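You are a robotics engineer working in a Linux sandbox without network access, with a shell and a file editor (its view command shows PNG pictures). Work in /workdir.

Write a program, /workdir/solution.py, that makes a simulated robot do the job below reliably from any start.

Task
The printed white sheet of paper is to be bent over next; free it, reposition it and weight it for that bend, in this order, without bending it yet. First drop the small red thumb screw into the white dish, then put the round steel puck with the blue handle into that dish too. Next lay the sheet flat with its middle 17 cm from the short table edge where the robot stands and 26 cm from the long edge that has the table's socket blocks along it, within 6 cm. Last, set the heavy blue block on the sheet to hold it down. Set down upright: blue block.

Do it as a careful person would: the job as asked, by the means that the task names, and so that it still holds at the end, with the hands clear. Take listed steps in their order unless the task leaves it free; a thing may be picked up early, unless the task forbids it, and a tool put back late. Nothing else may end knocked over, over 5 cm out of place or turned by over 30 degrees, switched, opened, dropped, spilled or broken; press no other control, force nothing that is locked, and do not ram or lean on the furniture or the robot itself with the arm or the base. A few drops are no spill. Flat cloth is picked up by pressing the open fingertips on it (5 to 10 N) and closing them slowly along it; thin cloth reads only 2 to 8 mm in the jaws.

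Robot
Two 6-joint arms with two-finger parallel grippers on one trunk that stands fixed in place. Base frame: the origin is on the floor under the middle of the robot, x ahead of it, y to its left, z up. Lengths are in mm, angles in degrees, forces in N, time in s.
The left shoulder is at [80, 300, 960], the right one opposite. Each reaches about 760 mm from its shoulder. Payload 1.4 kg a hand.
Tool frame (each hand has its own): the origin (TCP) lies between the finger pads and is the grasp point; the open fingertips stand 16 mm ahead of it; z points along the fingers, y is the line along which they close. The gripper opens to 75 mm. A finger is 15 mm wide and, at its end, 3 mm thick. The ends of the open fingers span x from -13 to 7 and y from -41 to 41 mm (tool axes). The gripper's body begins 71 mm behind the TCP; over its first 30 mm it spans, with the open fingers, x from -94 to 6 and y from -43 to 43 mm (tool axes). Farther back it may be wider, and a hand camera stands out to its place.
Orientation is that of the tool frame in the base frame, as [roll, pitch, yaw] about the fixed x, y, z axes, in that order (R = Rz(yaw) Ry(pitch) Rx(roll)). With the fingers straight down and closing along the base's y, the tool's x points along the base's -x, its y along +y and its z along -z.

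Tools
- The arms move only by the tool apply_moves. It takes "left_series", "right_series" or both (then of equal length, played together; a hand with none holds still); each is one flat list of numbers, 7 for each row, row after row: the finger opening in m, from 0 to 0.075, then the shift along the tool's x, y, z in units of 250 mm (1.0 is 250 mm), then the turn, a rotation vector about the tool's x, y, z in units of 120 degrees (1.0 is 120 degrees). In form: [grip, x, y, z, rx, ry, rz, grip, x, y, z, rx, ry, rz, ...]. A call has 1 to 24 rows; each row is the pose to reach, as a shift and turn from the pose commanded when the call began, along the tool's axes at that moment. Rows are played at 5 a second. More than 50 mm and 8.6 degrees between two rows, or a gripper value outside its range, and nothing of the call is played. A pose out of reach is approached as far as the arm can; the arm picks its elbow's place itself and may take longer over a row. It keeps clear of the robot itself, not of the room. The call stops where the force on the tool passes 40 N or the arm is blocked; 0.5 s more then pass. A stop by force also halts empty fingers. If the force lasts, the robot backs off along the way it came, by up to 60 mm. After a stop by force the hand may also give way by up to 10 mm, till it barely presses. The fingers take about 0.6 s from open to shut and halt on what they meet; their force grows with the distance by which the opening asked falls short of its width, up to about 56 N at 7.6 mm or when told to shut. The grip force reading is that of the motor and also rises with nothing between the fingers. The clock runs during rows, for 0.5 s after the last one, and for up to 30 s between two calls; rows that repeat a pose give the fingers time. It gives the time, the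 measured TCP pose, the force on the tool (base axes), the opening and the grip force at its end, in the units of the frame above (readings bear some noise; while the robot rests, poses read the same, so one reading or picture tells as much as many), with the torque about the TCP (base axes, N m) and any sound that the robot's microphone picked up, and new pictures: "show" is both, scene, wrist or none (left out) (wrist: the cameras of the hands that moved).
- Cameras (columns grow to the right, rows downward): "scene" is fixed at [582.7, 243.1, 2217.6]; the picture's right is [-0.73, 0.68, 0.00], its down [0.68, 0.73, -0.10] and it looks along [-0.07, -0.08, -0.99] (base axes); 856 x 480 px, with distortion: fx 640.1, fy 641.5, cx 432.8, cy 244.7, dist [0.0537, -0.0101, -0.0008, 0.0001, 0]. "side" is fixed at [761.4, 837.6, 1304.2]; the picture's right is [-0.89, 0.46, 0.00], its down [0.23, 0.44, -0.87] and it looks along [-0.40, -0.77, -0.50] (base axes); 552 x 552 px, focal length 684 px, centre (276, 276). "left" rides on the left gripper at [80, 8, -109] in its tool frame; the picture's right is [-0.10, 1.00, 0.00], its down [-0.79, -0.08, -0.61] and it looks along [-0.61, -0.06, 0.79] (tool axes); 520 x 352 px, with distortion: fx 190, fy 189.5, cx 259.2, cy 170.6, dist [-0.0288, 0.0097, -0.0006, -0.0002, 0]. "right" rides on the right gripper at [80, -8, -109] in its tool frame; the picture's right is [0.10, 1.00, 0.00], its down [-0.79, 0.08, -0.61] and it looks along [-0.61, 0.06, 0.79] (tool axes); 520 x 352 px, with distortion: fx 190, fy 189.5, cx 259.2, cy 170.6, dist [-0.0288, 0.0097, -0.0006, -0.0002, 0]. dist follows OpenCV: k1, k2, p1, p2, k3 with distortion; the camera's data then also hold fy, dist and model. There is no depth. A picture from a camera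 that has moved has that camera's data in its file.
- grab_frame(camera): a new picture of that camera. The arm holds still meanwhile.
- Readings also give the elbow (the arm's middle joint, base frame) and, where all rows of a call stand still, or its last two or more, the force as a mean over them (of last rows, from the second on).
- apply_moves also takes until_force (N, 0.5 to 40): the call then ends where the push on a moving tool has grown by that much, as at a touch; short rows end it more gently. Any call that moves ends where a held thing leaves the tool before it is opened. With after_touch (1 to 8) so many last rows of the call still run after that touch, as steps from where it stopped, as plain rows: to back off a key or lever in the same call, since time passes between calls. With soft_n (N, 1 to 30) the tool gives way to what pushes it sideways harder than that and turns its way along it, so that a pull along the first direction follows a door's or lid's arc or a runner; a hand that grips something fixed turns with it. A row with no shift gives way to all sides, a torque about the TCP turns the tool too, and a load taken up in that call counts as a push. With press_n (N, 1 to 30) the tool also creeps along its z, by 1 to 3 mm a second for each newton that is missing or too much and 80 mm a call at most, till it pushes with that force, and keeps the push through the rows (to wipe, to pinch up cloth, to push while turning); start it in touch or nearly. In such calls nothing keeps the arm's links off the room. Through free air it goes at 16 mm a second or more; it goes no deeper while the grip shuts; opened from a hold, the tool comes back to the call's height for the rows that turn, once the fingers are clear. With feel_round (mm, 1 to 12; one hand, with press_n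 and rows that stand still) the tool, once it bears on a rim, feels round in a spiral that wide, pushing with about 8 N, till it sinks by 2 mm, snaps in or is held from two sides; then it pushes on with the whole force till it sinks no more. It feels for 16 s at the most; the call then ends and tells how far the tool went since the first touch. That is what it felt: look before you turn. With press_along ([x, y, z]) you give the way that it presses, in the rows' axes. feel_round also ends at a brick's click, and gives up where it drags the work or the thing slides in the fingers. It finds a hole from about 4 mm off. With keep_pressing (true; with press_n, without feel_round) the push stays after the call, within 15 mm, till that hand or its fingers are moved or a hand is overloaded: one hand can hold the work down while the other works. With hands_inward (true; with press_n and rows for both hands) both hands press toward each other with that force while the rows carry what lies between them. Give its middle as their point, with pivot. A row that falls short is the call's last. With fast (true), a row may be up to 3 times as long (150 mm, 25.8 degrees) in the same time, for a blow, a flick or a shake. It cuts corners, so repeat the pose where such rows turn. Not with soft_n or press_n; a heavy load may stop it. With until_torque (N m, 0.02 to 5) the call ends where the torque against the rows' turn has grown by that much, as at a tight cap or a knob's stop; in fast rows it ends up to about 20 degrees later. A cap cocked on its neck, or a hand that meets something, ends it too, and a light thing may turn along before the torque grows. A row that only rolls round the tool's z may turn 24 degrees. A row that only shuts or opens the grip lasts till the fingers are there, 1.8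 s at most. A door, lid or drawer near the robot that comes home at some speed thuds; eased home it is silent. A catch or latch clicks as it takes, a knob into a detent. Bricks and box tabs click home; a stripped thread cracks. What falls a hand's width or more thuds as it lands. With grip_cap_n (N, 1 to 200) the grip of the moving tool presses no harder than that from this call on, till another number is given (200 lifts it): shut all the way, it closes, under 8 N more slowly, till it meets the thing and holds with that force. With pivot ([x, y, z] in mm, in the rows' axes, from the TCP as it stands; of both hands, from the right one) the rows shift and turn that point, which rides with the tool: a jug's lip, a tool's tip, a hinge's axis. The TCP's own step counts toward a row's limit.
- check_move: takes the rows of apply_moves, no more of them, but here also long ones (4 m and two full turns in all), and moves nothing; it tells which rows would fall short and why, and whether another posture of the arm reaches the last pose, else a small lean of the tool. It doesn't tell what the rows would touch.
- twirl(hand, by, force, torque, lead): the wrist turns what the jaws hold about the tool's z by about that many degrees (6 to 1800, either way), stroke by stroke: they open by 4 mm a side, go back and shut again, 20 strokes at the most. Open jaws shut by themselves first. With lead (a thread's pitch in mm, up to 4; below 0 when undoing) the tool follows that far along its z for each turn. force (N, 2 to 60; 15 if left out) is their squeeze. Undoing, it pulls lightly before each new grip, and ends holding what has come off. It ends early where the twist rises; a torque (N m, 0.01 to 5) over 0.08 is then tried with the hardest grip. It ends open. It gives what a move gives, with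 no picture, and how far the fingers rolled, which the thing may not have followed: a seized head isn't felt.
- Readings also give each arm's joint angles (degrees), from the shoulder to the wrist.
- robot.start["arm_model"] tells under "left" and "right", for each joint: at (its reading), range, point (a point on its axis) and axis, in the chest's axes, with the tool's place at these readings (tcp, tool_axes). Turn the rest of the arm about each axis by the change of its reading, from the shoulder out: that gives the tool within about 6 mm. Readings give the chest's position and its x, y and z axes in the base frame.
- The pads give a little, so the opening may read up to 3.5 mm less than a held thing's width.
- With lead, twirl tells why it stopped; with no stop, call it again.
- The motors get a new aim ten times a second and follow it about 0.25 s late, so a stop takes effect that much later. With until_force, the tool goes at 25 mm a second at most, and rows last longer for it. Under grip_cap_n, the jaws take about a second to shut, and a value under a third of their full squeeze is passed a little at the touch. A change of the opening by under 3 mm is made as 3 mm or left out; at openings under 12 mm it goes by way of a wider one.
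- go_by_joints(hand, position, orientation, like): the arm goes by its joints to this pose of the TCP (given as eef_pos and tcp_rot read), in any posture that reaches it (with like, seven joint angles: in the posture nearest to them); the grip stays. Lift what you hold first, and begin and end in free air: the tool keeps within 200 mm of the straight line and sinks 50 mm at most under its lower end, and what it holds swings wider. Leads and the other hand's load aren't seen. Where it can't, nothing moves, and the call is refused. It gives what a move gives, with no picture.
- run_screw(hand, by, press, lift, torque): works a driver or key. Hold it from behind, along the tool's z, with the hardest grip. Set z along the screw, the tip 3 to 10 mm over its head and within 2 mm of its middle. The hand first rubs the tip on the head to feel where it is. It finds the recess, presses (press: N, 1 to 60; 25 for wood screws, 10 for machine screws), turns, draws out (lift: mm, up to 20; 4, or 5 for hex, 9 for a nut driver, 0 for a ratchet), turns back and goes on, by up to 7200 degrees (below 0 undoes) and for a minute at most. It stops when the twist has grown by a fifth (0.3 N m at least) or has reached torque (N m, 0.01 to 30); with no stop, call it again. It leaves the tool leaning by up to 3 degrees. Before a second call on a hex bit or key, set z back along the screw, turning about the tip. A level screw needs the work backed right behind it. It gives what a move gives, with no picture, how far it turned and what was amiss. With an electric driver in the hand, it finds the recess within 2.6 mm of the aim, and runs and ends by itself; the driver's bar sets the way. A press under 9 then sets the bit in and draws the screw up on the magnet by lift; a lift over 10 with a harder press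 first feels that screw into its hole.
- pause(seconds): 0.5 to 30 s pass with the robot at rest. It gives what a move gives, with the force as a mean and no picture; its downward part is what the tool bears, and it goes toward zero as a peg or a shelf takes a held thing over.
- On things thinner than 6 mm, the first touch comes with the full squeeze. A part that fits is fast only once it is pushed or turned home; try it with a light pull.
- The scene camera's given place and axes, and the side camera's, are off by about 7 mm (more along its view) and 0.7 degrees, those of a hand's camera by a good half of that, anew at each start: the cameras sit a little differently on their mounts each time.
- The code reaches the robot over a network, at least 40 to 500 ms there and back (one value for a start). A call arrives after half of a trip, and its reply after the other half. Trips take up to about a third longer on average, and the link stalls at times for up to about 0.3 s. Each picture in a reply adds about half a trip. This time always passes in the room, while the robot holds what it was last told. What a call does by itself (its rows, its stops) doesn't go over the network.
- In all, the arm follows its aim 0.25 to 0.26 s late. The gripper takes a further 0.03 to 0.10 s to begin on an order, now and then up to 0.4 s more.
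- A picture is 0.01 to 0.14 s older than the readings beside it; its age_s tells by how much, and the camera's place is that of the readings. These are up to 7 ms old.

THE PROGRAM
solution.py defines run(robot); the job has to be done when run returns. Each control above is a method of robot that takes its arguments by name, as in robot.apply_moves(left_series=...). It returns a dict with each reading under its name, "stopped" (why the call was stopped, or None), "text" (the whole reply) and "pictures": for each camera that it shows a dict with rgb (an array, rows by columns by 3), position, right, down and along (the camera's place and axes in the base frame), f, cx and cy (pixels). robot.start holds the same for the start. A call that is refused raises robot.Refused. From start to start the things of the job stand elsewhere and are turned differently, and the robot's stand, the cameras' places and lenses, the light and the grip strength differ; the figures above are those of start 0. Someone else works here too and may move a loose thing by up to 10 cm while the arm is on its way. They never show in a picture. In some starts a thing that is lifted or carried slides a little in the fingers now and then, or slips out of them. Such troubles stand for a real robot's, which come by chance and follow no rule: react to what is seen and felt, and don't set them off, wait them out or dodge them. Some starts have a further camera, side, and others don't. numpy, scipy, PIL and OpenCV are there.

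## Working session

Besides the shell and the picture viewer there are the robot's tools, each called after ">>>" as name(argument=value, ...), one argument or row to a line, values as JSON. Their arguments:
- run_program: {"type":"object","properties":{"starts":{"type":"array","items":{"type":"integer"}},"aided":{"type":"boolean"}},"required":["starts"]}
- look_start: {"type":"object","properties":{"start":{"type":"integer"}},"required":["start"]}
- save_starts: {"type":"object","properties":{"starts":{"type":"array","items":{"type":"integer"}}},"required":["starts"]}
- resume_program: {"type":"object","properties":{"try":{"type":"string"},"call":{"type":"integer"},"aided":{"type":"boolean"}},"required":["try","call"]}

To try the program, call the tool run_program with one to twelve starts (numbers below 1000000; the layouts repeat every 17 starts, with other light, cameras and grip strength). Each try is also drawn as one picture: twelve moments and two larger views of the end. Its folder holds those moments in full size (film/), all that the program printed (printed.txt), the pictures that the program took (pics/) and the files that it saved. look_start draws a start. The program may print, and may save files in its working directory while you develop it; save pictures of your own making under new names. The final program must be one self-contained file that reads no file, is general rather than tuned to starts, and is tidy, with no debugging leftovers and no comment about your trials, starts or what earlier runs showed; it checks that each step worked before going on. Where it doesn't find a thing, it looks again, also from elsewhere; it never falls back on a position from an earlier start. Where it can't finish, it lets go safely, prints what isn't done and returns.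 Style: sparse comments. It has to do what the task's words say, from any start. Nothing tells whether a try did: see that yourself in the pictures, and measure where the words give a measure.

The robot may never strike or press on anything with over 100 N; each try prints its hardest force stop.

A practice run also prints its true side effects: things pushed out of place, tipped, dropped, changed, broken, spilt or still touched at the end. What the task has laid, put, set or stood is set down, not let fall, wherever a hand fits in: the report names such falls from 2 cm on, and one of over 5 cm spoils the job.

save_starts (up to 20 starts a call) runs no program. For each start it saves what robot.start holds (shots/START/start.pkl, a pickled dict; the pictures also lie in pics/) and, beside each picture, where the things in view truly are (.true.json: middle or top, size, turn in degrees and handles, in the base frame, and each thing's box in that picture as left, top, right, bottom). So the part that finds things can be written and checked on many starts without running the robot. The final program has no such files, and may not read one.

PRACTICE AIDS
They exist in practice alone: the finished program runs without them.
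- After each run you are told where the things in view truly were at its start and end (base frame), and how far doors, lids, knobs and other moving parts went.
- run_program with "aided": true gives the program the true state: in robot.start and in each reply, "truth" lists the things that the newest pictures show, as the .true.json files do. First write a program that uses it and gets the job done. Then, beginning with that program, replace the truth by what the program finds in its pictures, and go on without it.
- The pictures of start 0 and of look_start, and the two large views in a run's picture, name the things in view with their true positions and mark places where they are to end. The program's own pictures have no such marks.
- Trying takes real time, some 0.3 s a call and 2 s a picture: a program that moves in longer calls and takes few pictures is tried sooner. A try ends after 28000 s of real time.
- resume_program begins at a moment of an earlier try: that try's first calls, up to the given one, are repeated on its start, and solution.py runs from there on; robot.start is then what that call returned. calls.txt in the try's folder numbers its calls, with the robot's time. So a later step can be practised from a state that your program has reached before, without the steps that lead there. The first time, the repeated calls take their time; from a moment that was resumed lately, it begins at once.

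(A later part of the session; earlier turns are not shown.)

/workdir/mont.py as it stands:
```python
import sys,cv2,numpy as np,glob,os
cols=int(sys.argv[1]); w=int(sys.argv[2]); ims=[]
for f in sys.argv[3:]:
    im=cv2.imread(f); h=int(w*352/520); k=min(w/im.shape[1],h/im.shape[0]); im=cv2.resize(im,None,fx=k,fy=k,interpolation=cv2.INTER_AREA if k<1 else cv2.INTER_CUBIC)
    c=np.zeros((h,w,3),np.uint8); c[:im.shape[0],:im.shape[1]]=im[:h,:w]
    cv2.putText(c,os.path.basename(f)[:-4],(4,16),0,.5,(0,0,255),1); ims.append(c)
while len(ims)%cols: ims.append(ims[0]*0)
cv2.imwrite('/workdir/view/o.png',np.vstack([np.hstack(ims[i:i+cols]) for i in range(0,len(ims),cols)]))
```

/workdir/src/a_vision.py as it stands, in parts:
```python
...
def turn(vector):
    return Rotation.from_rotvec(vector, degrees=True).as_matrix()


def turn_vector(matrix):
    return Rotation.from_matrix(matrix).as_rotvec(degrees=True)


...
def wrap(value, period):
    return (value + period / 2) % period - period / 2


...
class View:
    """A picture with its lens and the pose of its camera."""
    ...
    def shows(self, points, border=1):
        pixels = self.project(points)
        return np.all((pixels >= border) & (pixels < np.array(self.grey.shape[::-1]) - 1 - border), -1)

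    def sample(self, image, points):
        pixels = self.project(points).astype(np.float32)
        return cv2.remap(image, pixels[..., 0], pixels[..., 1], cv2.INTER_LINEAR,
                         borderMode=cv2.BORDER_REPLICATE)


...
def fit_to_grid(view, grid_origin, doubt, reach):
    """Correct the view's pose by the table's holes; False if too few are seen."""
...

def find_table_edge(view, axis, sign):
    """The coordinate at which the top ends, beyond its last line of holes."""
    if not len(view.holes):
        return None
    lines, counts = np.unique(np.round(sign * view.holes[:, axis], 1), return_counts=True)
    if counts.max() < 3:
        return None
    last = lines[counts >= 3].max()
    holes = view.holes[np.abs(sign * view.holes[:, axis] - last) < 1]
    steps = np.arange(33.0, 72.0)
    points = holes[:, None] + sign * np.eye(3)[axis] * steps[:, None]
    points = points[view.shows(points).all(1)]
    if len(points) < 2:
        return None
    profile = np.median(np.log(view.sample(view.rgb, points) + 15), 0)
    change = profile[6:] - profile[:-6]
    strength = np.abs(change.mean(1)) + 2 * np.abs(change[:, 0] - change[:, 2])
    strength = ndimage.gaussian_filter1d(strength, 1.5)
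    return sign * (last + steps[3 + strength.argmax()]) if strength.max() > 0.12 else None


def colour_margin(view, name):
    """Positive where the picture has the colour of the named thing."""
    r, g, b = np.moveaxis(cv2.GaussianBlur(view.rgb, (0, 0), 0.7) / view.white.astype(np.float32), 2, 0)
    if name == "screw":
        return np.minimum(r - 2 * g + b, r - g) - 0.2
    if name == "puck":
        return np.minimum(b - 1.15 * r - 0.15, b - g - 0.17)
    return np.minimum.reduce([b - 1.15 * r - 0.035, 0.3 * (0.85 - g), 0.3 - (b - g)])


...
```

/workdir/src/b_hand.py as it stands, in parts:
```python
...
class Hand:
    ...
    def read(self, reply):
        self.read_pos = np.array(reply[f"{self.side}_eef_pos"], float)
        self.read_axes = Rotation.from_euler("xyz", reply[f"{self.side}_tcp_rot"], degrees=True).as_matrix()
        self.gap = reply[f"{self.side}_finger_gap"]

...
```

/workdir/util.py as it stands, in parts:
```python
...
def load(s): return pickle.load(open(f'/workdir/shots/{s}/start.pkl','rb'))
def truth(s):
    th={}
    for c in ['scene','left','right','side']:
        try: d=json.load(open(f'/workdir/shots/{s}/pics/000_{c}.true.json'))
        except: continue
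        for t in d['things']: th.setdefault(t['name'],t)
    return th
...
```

View /workdir/runs/007_start4/film.png

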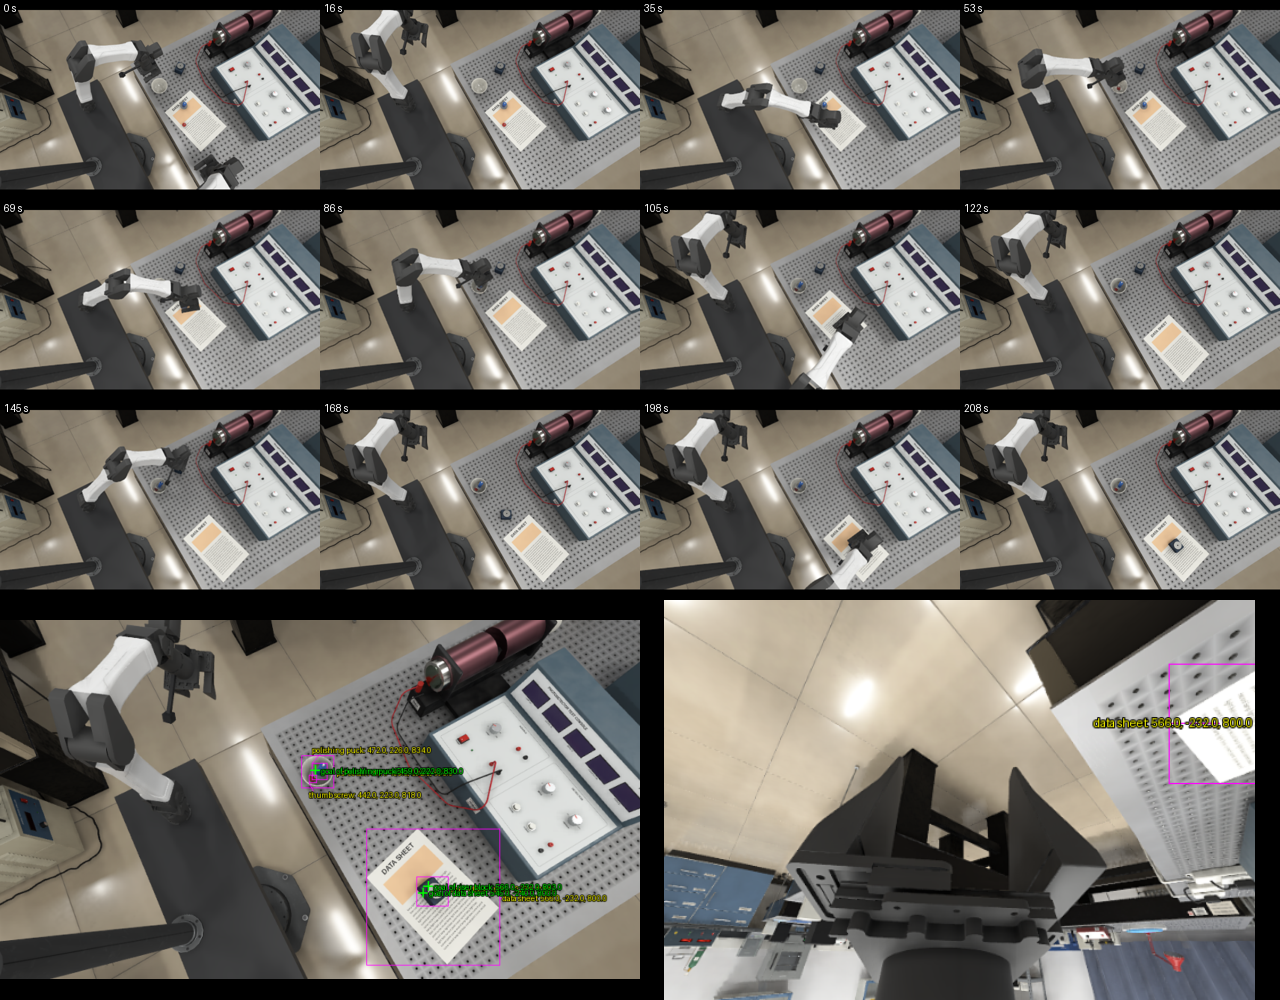

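```bash
cd /workdir && P=runs/007_start4/pics; python3 mont.py 3 520 $P/034_left.png $P/040_left.png $P/044_left.png $P/064_left.png $P/073_left.png $P/077_left.png $P/021_left.png $P/023_left.png $P/026_left.png
```

```text
(no output)
```

View /workdir/view/o.png

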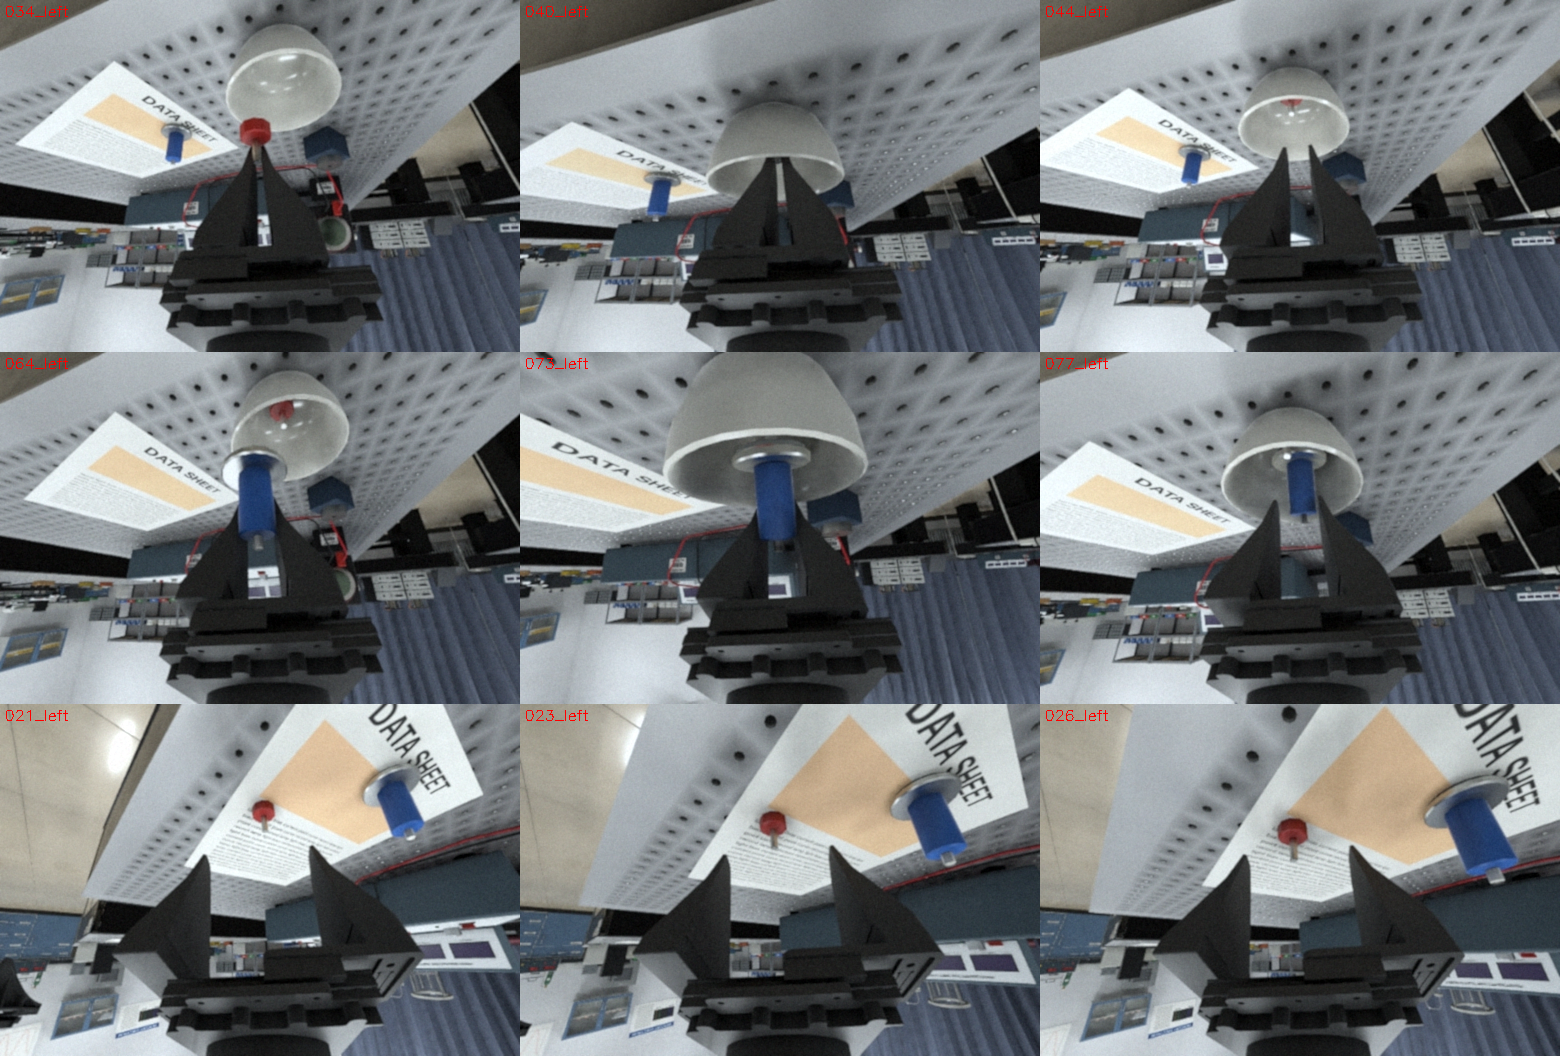

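```bash
cd /workdir && head -c 900 runs/007_start4/calls.txt; python3 -c "
from util import *
d=load(4); print(d.keys()); print(d['arm_model']['left']); print(d['text'][:1500])
"; time python3 t7.py | tail -32
```

```text
1 3.2 s apply_moves
2 4.6 s apply_moves
3 6.2 s apply_moves
4 6.2 s grab_frame
5 7.9 s apply_moves
6 8.0 s grab_frame
7 10.0 s apply_moves
8 10.1 s grab_frame
9 12.0 s apply_moves
10 12.0 s grab_frame
11 14.1 s apply_moves
12 14.2 s grab_frame
13 16.4 s apply_moves
14 16.5 s grab_frame
15 23.7 s apply_moves
16 23.7 s grab_frame
17 25.9 s apply_moves
18 26.0 s grab_frame
19 27.9 s apply_moves
20 27.9 s grab_frame
21 29.6 s apply_moves
22 29.7 s grab_frame
23 31.0 s apply_moves
24 35.4 s apply_moves
25 37.1 s apply_moves
26 38.5 s apply_moves
27 42.4 s apply_moves
28 42.4 s grab_frame
29 44.1 s apply_moves
30 45.9 s apply_moves
31 47.5 s apply_moves
32 48.8 s apply_moves
33 48.9 s grab_frame
34 50.6 s apply_moves
35 52.8 s apply_moves
36 52.9 s grab_frame
37 56.4 s apply_moves
38 56.4 s grab_frame
39 62.9 s apply_moves
40 62.9 s grab_frame
41 64.9 s apply_moves
42 64.9 s grab_frame
43 66.8dict_keys(['stopped', 'text', 'time_s', 'left_eef_pos', 'left_tcp_rot', 'left_wrist_force', 'left_moment', 'left_finger_gap', 'left_finger_force', 'left_joint angles', 'left_elbow', 'right_eef_pos', 'right_tcp_rot', 'right_wrist_force', 'right_moment', 'right_finger_gap', 'right_finger_force', 'right_joint angles', 'right_elbow', 'chest position', 'chest axes', 'pictures', 'arm_model'])
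{'at': [0.35, 26.26, 0.0, 90.54, 62.76, 90.23, -0.3], 'range': [[-148.0, 173.0], [-88.0, 118.0], [0.0, 0.0], [2.0, 175.0], [-88.0, 88.0], [2.0, 178.0], [-118.0, 118.0]], 'point': [[60.0, 300.0, -40.9], [80.0, 299.9, 0.0], [80.0, 299.9, 0.0], [196.8, 299.1, 236.8], [442.5, 297.6, 179.8], [482.6, 297.4, 106.1], [443.4, 297.8, 70.5]], 'axis': [[0.0, 0.0, -1.0], [0.0061, 1.0, 0.0], [0.0, 0.0, 0.0], [0.0061, 1.0, 0.0], [0.0061, 1.0, 0.0], [1.0, -0.0061, 0.0075], [-0.0075, -0.004, 1.0]], 'slides': [False, False, False, False, False, False, False], 'tcp': [400.4, 298.8, -60.8], 'tool_axes': [[-0.9999, 0.0113, -0.0075], [0.0113, 0.9999, 0.0041], [0.0075, 0.004, -1.0]]}
time_s: 0.0
left_eef_pos: [400.3, 298.9, 899.3]
left_tcp_rot: [179.8, 0.4, 179.4]
left_wrist_force: [0.3, -0.7, -0.5]
left_moment: [0.01, 0.0, 0.03]
left_finger_gap: 75.1
left_finger_force: 0.1
left_joint angles: [0.4, 26.3, 0.0, 90.5, 62.8, 90.2, -0.3]
left_elbow: [196.8, 298.9, 1197.0]
right_eef_pos: [397.9, -303.2, 884.2]
right_tcp_rot: [-179.7, 0.2, 179.8]
right_wrist_force: [0.4, 0.4, -0.6]
right_moment: [-0.04, 0.02, 0.01]
right_finger_gap: 75.1
right_finger_force: 0.0
right_joint angles: [-0.4, 26.7, 0.0, 93.4, 59.7, 90.3, -0.2]
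right_elbow: [199.1, -300.9, 1195.9]
chest position: [0.1, -0.1, 960.3]
chest axes: [[1.0, 0.0, 0.0], [0.0, 1.0, 0.0], [0.0, 0.0, 1.0]]
46 dish [-124.5 -133. ] 0 [0.5400000214576721, 0.5]
49 dish [ 26.3 104.2] 0 [0.44999998807907104, 0.4300000071525574]
51 dish [ -46.8 -113.5] 0 [0.49000000953674316, 0.4399999976158142]
52 dish [-54.   22.6] 0 [0.49000000953674316, 0.4399999976158142]
53 screw [-0.7 25.1] 0 [0.37, 1.0, 2.0]
53 puck [ 2.  25.4] 0 [0.51, 1.0, 2.0]
53 block [-0.9 23.9] 0 [3.85, 1.0, 1.0]
53 dish [  9.3 139.2] 0 [0.5600000023841858, 0.5099999904632568]
53 sheet [-1. 25.] 0 [0.9200000166893005]
56 dish [313.9 234.7] 0 [0.5, 0.5]
57 dish [334.5 144.3] 0 [0.5099999904632568, 0.47999998927116394]
58 dish [150.4 146. ] 0 [0.4699999988079071, 0.4000000059604645]
59 dish [  57.2 -434.8] 0 [0.3799999952316284, 0.3799999952316284]
62 screw [ -0.5 -24.7] 0 [0.13, 1.0, 2.0]
62 puck [ -0.  -24.4] 0 [0.2, 1.0, 2.0]
62 block [ -0.6 -24.3] 0 [0.95, 1.0, 1.0]
62 dish [ -0.  -25.8] 0 [0.7099999785423279, 0.5299999713897705]
62 sheet [  0.2 -23.8] 0 [0.9300000071525574]
63 dish [-129.7  -35.7] 0 [0.5400000214576721, 0.49000000953674316]
65 dish [ 129.1 -197.8] 0 [0.3799999952316284, 0.36000001430511475]
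68 dish [-62.1 -44.6] 0 [0.38999998569488525, 0.36000001430511475]
69 dish [-24.4 145.4] 0 [0.4699999988079071, 0.44999998807907104]
70 dish [ 72.7 158.1] 0 [0.5099999904632568, 0.47999998927116394]
74 dish [40.3 96.7] 0 [0.47999998927116394, 0.4099999964237213]
76 dish [ -75.8 -108.9] 0 [0.4699999988079071, 0.4399999976158142]
3.6132283210754395
screw 78 [-1.   -0.52  0.    0.11  1.    2.  ] [-0.34  0.26  0.    0.24  1.    2.  ] [0.31 0.89 0.   0.53 1.   6.  ] [0 0 0 0 0 0]
puck 78 [-2.47 -2.8   0.    0.12  1.    2.  ] [0.94 0.33 0.   0.36 1.   2.  ] [3.   2.95 0.   0.76 1.   2.  ] [0 0 0 0 0 0]
block 76 [-2.94 -3.36 -3.74  0.52  1.    1.  ] [-0.24  0.12  0.03  0.95  1.    1.  ] [0.9  0.99 4.35 4.01 1.   1.  ] [0 0 0 0 0 0]
sheet 78 [-2.53  0.26  0.    0.6 ] [-1.9   0.26  0.    0.92] [1.03 3.19 0.   0.96] [0 0 0 0]
edges 80 [-16.   -0.8 -24.8 -21.  -12.8] [4.  0.2 0.2 4.  0.2] [  6.  144.2  24.2   4.   52.2] [ 0 33  8  0 16]
dish 42 [-1.43 -4.06  0.    0.38  0.34] [-0.12 -0.89  0.    0.72  0.43] [1.07 1.   0.   0.93 0.59] [0 0 0 0 0]
real	4m33.741s
user	4m38.364s
sys	0m4.251s
```

```bash
cd /workdir && cat > cache.py <<'E'
from util import load,truth
import sys,pickle; sys.path.insert(0,'src')
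from a_vision import *
C={}
for s in range(80):
    d=load(s)
    for c in ('scene','left','right'):
        v=View(d['pictures'][c]); ok=fit_to_grid(v,np.array([22,5.2]),*((3,2000) if c=='scene' else (11,450)))
        C[s,c]=dict(pos=v.pos,axes=v.axes,holes=v.holes,white=v.white)
        if not ok: print(s,c,'fail')
pickle.dump(C,open('fits.pkl','wb'))
E
time python3 cache.py
cat >> util.py <<'E'
_F={}
def fitted(s,c):
    import sys; sys.path.insert(0,'/workdir/src')
    from a_vision import View
    if not _F: _F.update(pickle.load(open('/workdir/fits.pkl','rb')))
    v=View(load(s)['pictures'][c]); v.__dict__.update(_F[s,c]); return v
E
cat > t9.py <<'E'
from util import *
import sys; sys.path.insert(0,'src')
from a_vision import *
rows=[]
for s in range(80):
    r=[]
    for c,axis in (('scene',0),('left',0),('right',0),('scene',1),('right',1)):
        view=fitted(s,c); sign=-1; im=np.zeros((100,3))
        if len(view.holes):
            lines, counts = np.unique(np.round(sign * view.holes[:, axis], 1), return_counts=True)
            last = lines[counts >= 3].max()
            holes = view.holes[np.abs(sign * view.holes[:, axis] - last) < 1]
            steps=np.arange(0,100.)
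            points = holes[:, None] + sign * np.eye(3)[axis] * steps[:, None]
            P=view.sample(view.rgb,points); P[~view.shows(points)]=np.nan
            im=np.nan_to_num(np.nanmedian(P,0),nan=0)
        r+=[im,np.array([[255,0,0]])]
    rows.append(np.vstack(r))
cv2.imwrite('view/o.png',cv2.resize(np.array(rows)[...,::-1].astype(np.uint8),None,fx=3,fy=10,interpolation=cv2.INTER_NEAREST))
E
python3 t9.py 2>/dev/null
```

```text
real	0m23.887s
user	0m23.533s
sys	0m0.371s
```

View /workdir/view/o.png

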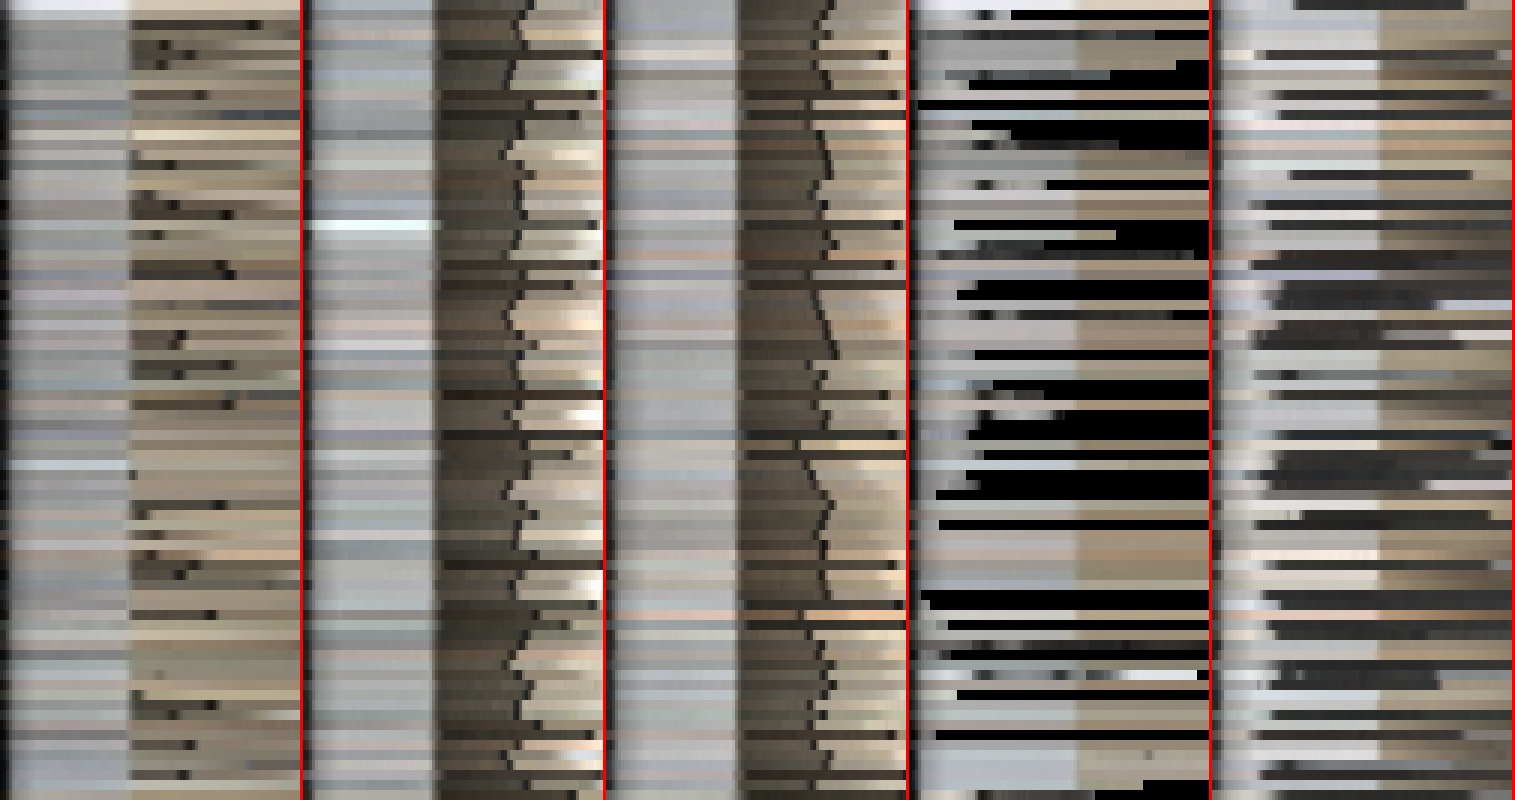

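```bash
cd /workdir && python3 - <<'E'
import re
s=open('src/a_vision.py').read()
old=s[s.index('    steps = np.arange(33.0, 72.0)'):s.index('def colour_margin')]
new='''    steps = np.arange(12.0, 72.0)
    points = holes[:, None] - np.eye(3)[axis] * steps[:, None]
    points = points[view.shows(points).all(1)]
    if len(points) < 2:
        return None
    profile = np.median(np.log(view.sample(view.rgb, points) + 15), 0)
    warmth, grey = profile[:, 0] - profile[:, 2], profile.mean(1)
    change = ndimage.gaussian_filter1d(warmth[8:] - warmth[:-8], 1.5)
    at = change.argmax()
    return last - steps[at + 4] if change[at] > 0.1 and at > 15 and np.ptp(grey[:at - 2]) < 0.2 else None


'''
s=s.replace(old,new)
old=s[s.index('def find_table_edge'):s.index('    steps = np.arange(12.0, 72.0)')]
new='''def find_table_edge(view, axis):
    """The lowest x or y of the top: beyond its last holes, a plain margin ends against the floor."""
    lines, counts = np.unique(np.round(view.holes[:, axis], 1), return_counts=True)
    if not np.any(counts >= 3):
        return None
    last = lines[counts >= 3].min()
    holes = view.holes[np.abs(view.holes[:, axis] - last) < 1]
'''
s=s.replace(old,new)
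open('src/a_vision.py','w').write(s)
E
cat > t9.py <<'E'
from util import *
import sys; sys.path.insert(0,'src')
from a_vision import *
np.set_printoptions(precision=0,suppress=True,linewidth=250)
for c,axis in (('scene',0),('left',0),('right',0),('scene',1),('left',1),('right',1)):
    r=[]
    for s in range(80):
        e=find_table_edge(fitted(s,c),axis); lo=np.array(truth(s)['data sheet']['centre'][:2])-[175,450]
        if e is not None: r.append(e-lo[axis])
    print(c,axis,len(r),np.sort(r))
E
python3 t9.py
```

```text
scene 0 79 [1. 2. 2. 2. 3. 3. 3. 3. 3. 3. 3. 3. 3. 3. 3. 3. 4. 4. 4. 4. 4. 4. 4. 4. 4. 4. 4. 4. 4. 4. 4. 4. 4. 4. 4. 4. 4. 4. 4. 4. 4. 4. 4. 4. 4. 4. 4. 4. 4. 4. 4. 4. 4. 4. 4. 4. 4. 4. 4. 4. 4. 4. 4. 4. 4. 4. 4. 4. 4. 4. 4. 4. 4. 4. 4. 5. 5. 5. 5.]
left 0 80 [-23.   2.   3.   3.   3.   3.   3.   3.   3.   3.   3.   3.   3.   3.   3.   3.   3.   3.   3.   3.   3.   4.   4.   4.   4.   4.   4.   4.   4.   4.   4.   4.   4.   4.   4.   4.   4.   4.   4.   4.   4.   4.   4.   4.   4.   4.   4.   4.   4.
   4.   4.   4.   4.   4.   4.   4.   4.   4.   4.   4.   4.   4.   4.   4.   4.   4.   4.   4.   4.   4.   4.   4.   4.   4.   4.   4.   4.  29.  29.  29.]
right 0 80 [-21. -21.   2.   2.   2.   3.   3.   3.   3.   3.   3.   3.   3.   3.   3.   3.   3.   3.   3.   3.   3.   3.   3.   3.   3.   3.   3.   3.   3.   4.   4.   4.   4.   4.   4.   4.   4.   4.   4.   4.   4.   4.   4.   4.   4.   4.   4.   4.   4.
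   4.   4.   4.   4.   4.   4.   4.   4.   4.   4.   4.   4.   4.   4.   4.   4.   4.   4.   4.   4.   4.   4.   4.   4.   4.   4.   4.   4.   4.   4.   4.]
scene 1 44 [-1. -1. -1. -1. -1. -1. -1. -1. -1. -1. -1. -1. -1. -1. -1. -1.  0.  0.  0.  0.  0.  0.  0.  0.  0.  0.  0.  0.  0.  0.  0.  0.  0.  0.  0.  0.  0.  0.  0.  0.  0.  0.  0. 24.]
left 1 0 []
right 1 42 [-1. -1. -1. -1. -1. -1. -1. -1. -1. -1. -1. -1. -1.  0.  0.  0.  0.  0.  0.  0.  0.  0.  0.  0.  0.  0.  0.  0.  0.  0.  0.  0.  0.  0.  0.  0.  0.  0.  0.  0.  0.  0.]
```

```bash
cd /workdir && cat > t10.py <<'E'
from util import *
import sys; sys.path.insert(0,'src')
from a_vision import *
np.set_printoptions(precision=1,suppress=True,linewidth=250)
d=load(4); V=pickle.load(open('runs/007_start4/views.pkl','rb'))
for side in ('left','right'):
    m={k:np.array(v) for k,v in d['arm_model'][side].items()}
    def fk(q):
        R,t,ax=np.eye(3),np.array(d['chest position']),[]
        for a,p,c in zip(m['axis'],m['point'],q-m['at']):
            wa,wp=R@a,R@p+t; ax.append((wa,wp)); R=R@turn(a*c); t=wp-R@p
        P=R@m['tcp']+t
        return P,R@m['tool_axes'].T,np.array([np.r_[np.radians(np.cross(a,P-p)),a] for a,p in ax]).T
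    A,B=[],[]
    for v in V:
        if v['side']!=side or not len(v['holes']): continue
        rp,ra=v['read']; f=least_squares(lambda q:np.r_[fk(q)[0]-rp,turn_vector(fk(q)[1]@ra.T)*3],m['at'])
        e=np.r_[v['tcp'][0]-rp,turn_vector(v['tcp'][1]@ra.T)]
        if v['n']==0: e[:2]=wrap(e[:2]+[-2.3,6.3],25)
        elif side=='left': e[1]-=25
        A.append(np.c_[fk(f.x)[2],np.eye(6)[:,:3]]); B.append(e); print(v['n'],f.x,e)
    W=np.array([1,1,1,3,3,3.])/1.5
    AA=np.vstack([a*W[:,None] for a in A]+[np.diag(1/np.array([2,2,2,2,5,5,5,30,30,30.]))]); BB=np.concatenate([b*W for b in B]+[np.zeros(10)])
    x=np.linalg.lstsq(AA,BB,rcond=None)[0]; print(side,x)
    for a,b in zip(A,B): print('   ',b-a@x)
E
python3 t10.py
```

```text
0 [ 0.3 26.3  0.  90.6 62.7 90.2 -0.3] [ 0.3 -0.4 -0.1  0.7 -6.5  1.6]
16 [38.7 36.2  0.  70.7 49.4 88.7 -1.9] [ -6.2 -12.2   8.   -3.2  -4.8   2. ]
28 [ 13.3  16.2   0.  104.5  33.7  89.7   0.4] [-2.5 -5.6 11.2 -1.1 -6.2  1.8]
36 [ 10.1  17.4  -0.  107.4  32.7  90.2   0.9] [-1.9 -3.7 10.4 -0.8 -6.4  1.9]
40 [29.2 37.  -0.  72.4 45.  90.5  0.4] [-4.8 -9.6 10.9 -2.4 -5.4  2.2]
52 [ 14.1  16.9  -0.  103.5  34.2  90.1   0.5] [-2.7 -6.1 11.3 -1.2 -6.2  1.9]
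76 [ -7.9  52.   -0.   49.8  56.5  51.7 -58.5] [ 6.   1.7  4.9  0.6 -4.8  1.1]
left [  1.1  -0.1   0.    4.1 -10.1   1.4   2.6 -19.7   5.7  20.4]
    [-1.1 -1.5  0.9 -0.6 -0.5  0.1]
    [-0.6  2.5 -1.   0.4  0.   0.2]
    [-0.5 -1.4  0.8  0.1 -0.3 -0. ]
    [ 0.4 -0.9  0.8 -0.  -0.3  0.1]
    [-1.5  2.4  1.   0.5 -0.   0.4]
    [-0.6 -1.5  0.9  0.1 -0.2  0. ]
    [ 3.8  0.4 -3.3 -0.5 -0.5 -0.1]
0 [-0.4 26.8 -0.  93.4 59.6 90.3 -0.2] [-0.3  0.5  1.1  1.   0.9  4.1]
4 [-4.7 25.5 -0.  79.7 61.3 90.9  3.7] [-1.5  2.4 -0.3  0.4  1.2  4.5]
6 [-15.1  34.1  -0.   68.5  63.6  91.5   4.4] [-1.1  4.2 -0.9  0.5  1.3  4.3]
8 [ 4.  33.3 -0.  69.7 63.8 91.3  4.1] [-1.4 -0.7 -0.3 -0.   1.3  4.1]
10 [-9.2 18.4  0.  92.1 57.3 91.1  4.2] [-1.4  3.2 -1.7  0.4  1.1  4.3]
12 [-20.4  41.3   0.   55.2  69.   90.7   3.6] [-0.8  4.8 -0.7  0.5  1.3  4.4]
106 [ 27.2  35.8   0.   71.5  48.2  77.4 -24.3] [ 3.  -2.7 -3.1 -1.1 -0.2  3.9]
108 [ 30.2  43.3   0.   68.5  44.3  77.5 -23.2] [ 3.7 -2.8 -3.6 -1.  -0.1  4.1]
right [-0.2 -1.  -0.   0.5  1.8 -1.1 -4.4  8.6  2.8 -5. ]
    [ 0.1 -0.8  1.3 -0.  -0.5 -0. ]
    [-0.2  0.6  1.3  0.3 -0.2  0.2]
    [ 0.1  0.9  0.1  0.2 -0.1  0. ]
    [-0.5 -0.9  0.7  0.  -0.1 -0.2]
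    [ 0.   0.4  0.3  0.  -0.2  0.1]
    [ 0.2  0.7 -0.1  0.1 -0.   0.1]
    [ 0.2 -0.5 -1.3 -0.3 -0.2 -0.2]
    [ 0.1 -0.4 -2.3 -0.1 -0.1 -0. ]
```

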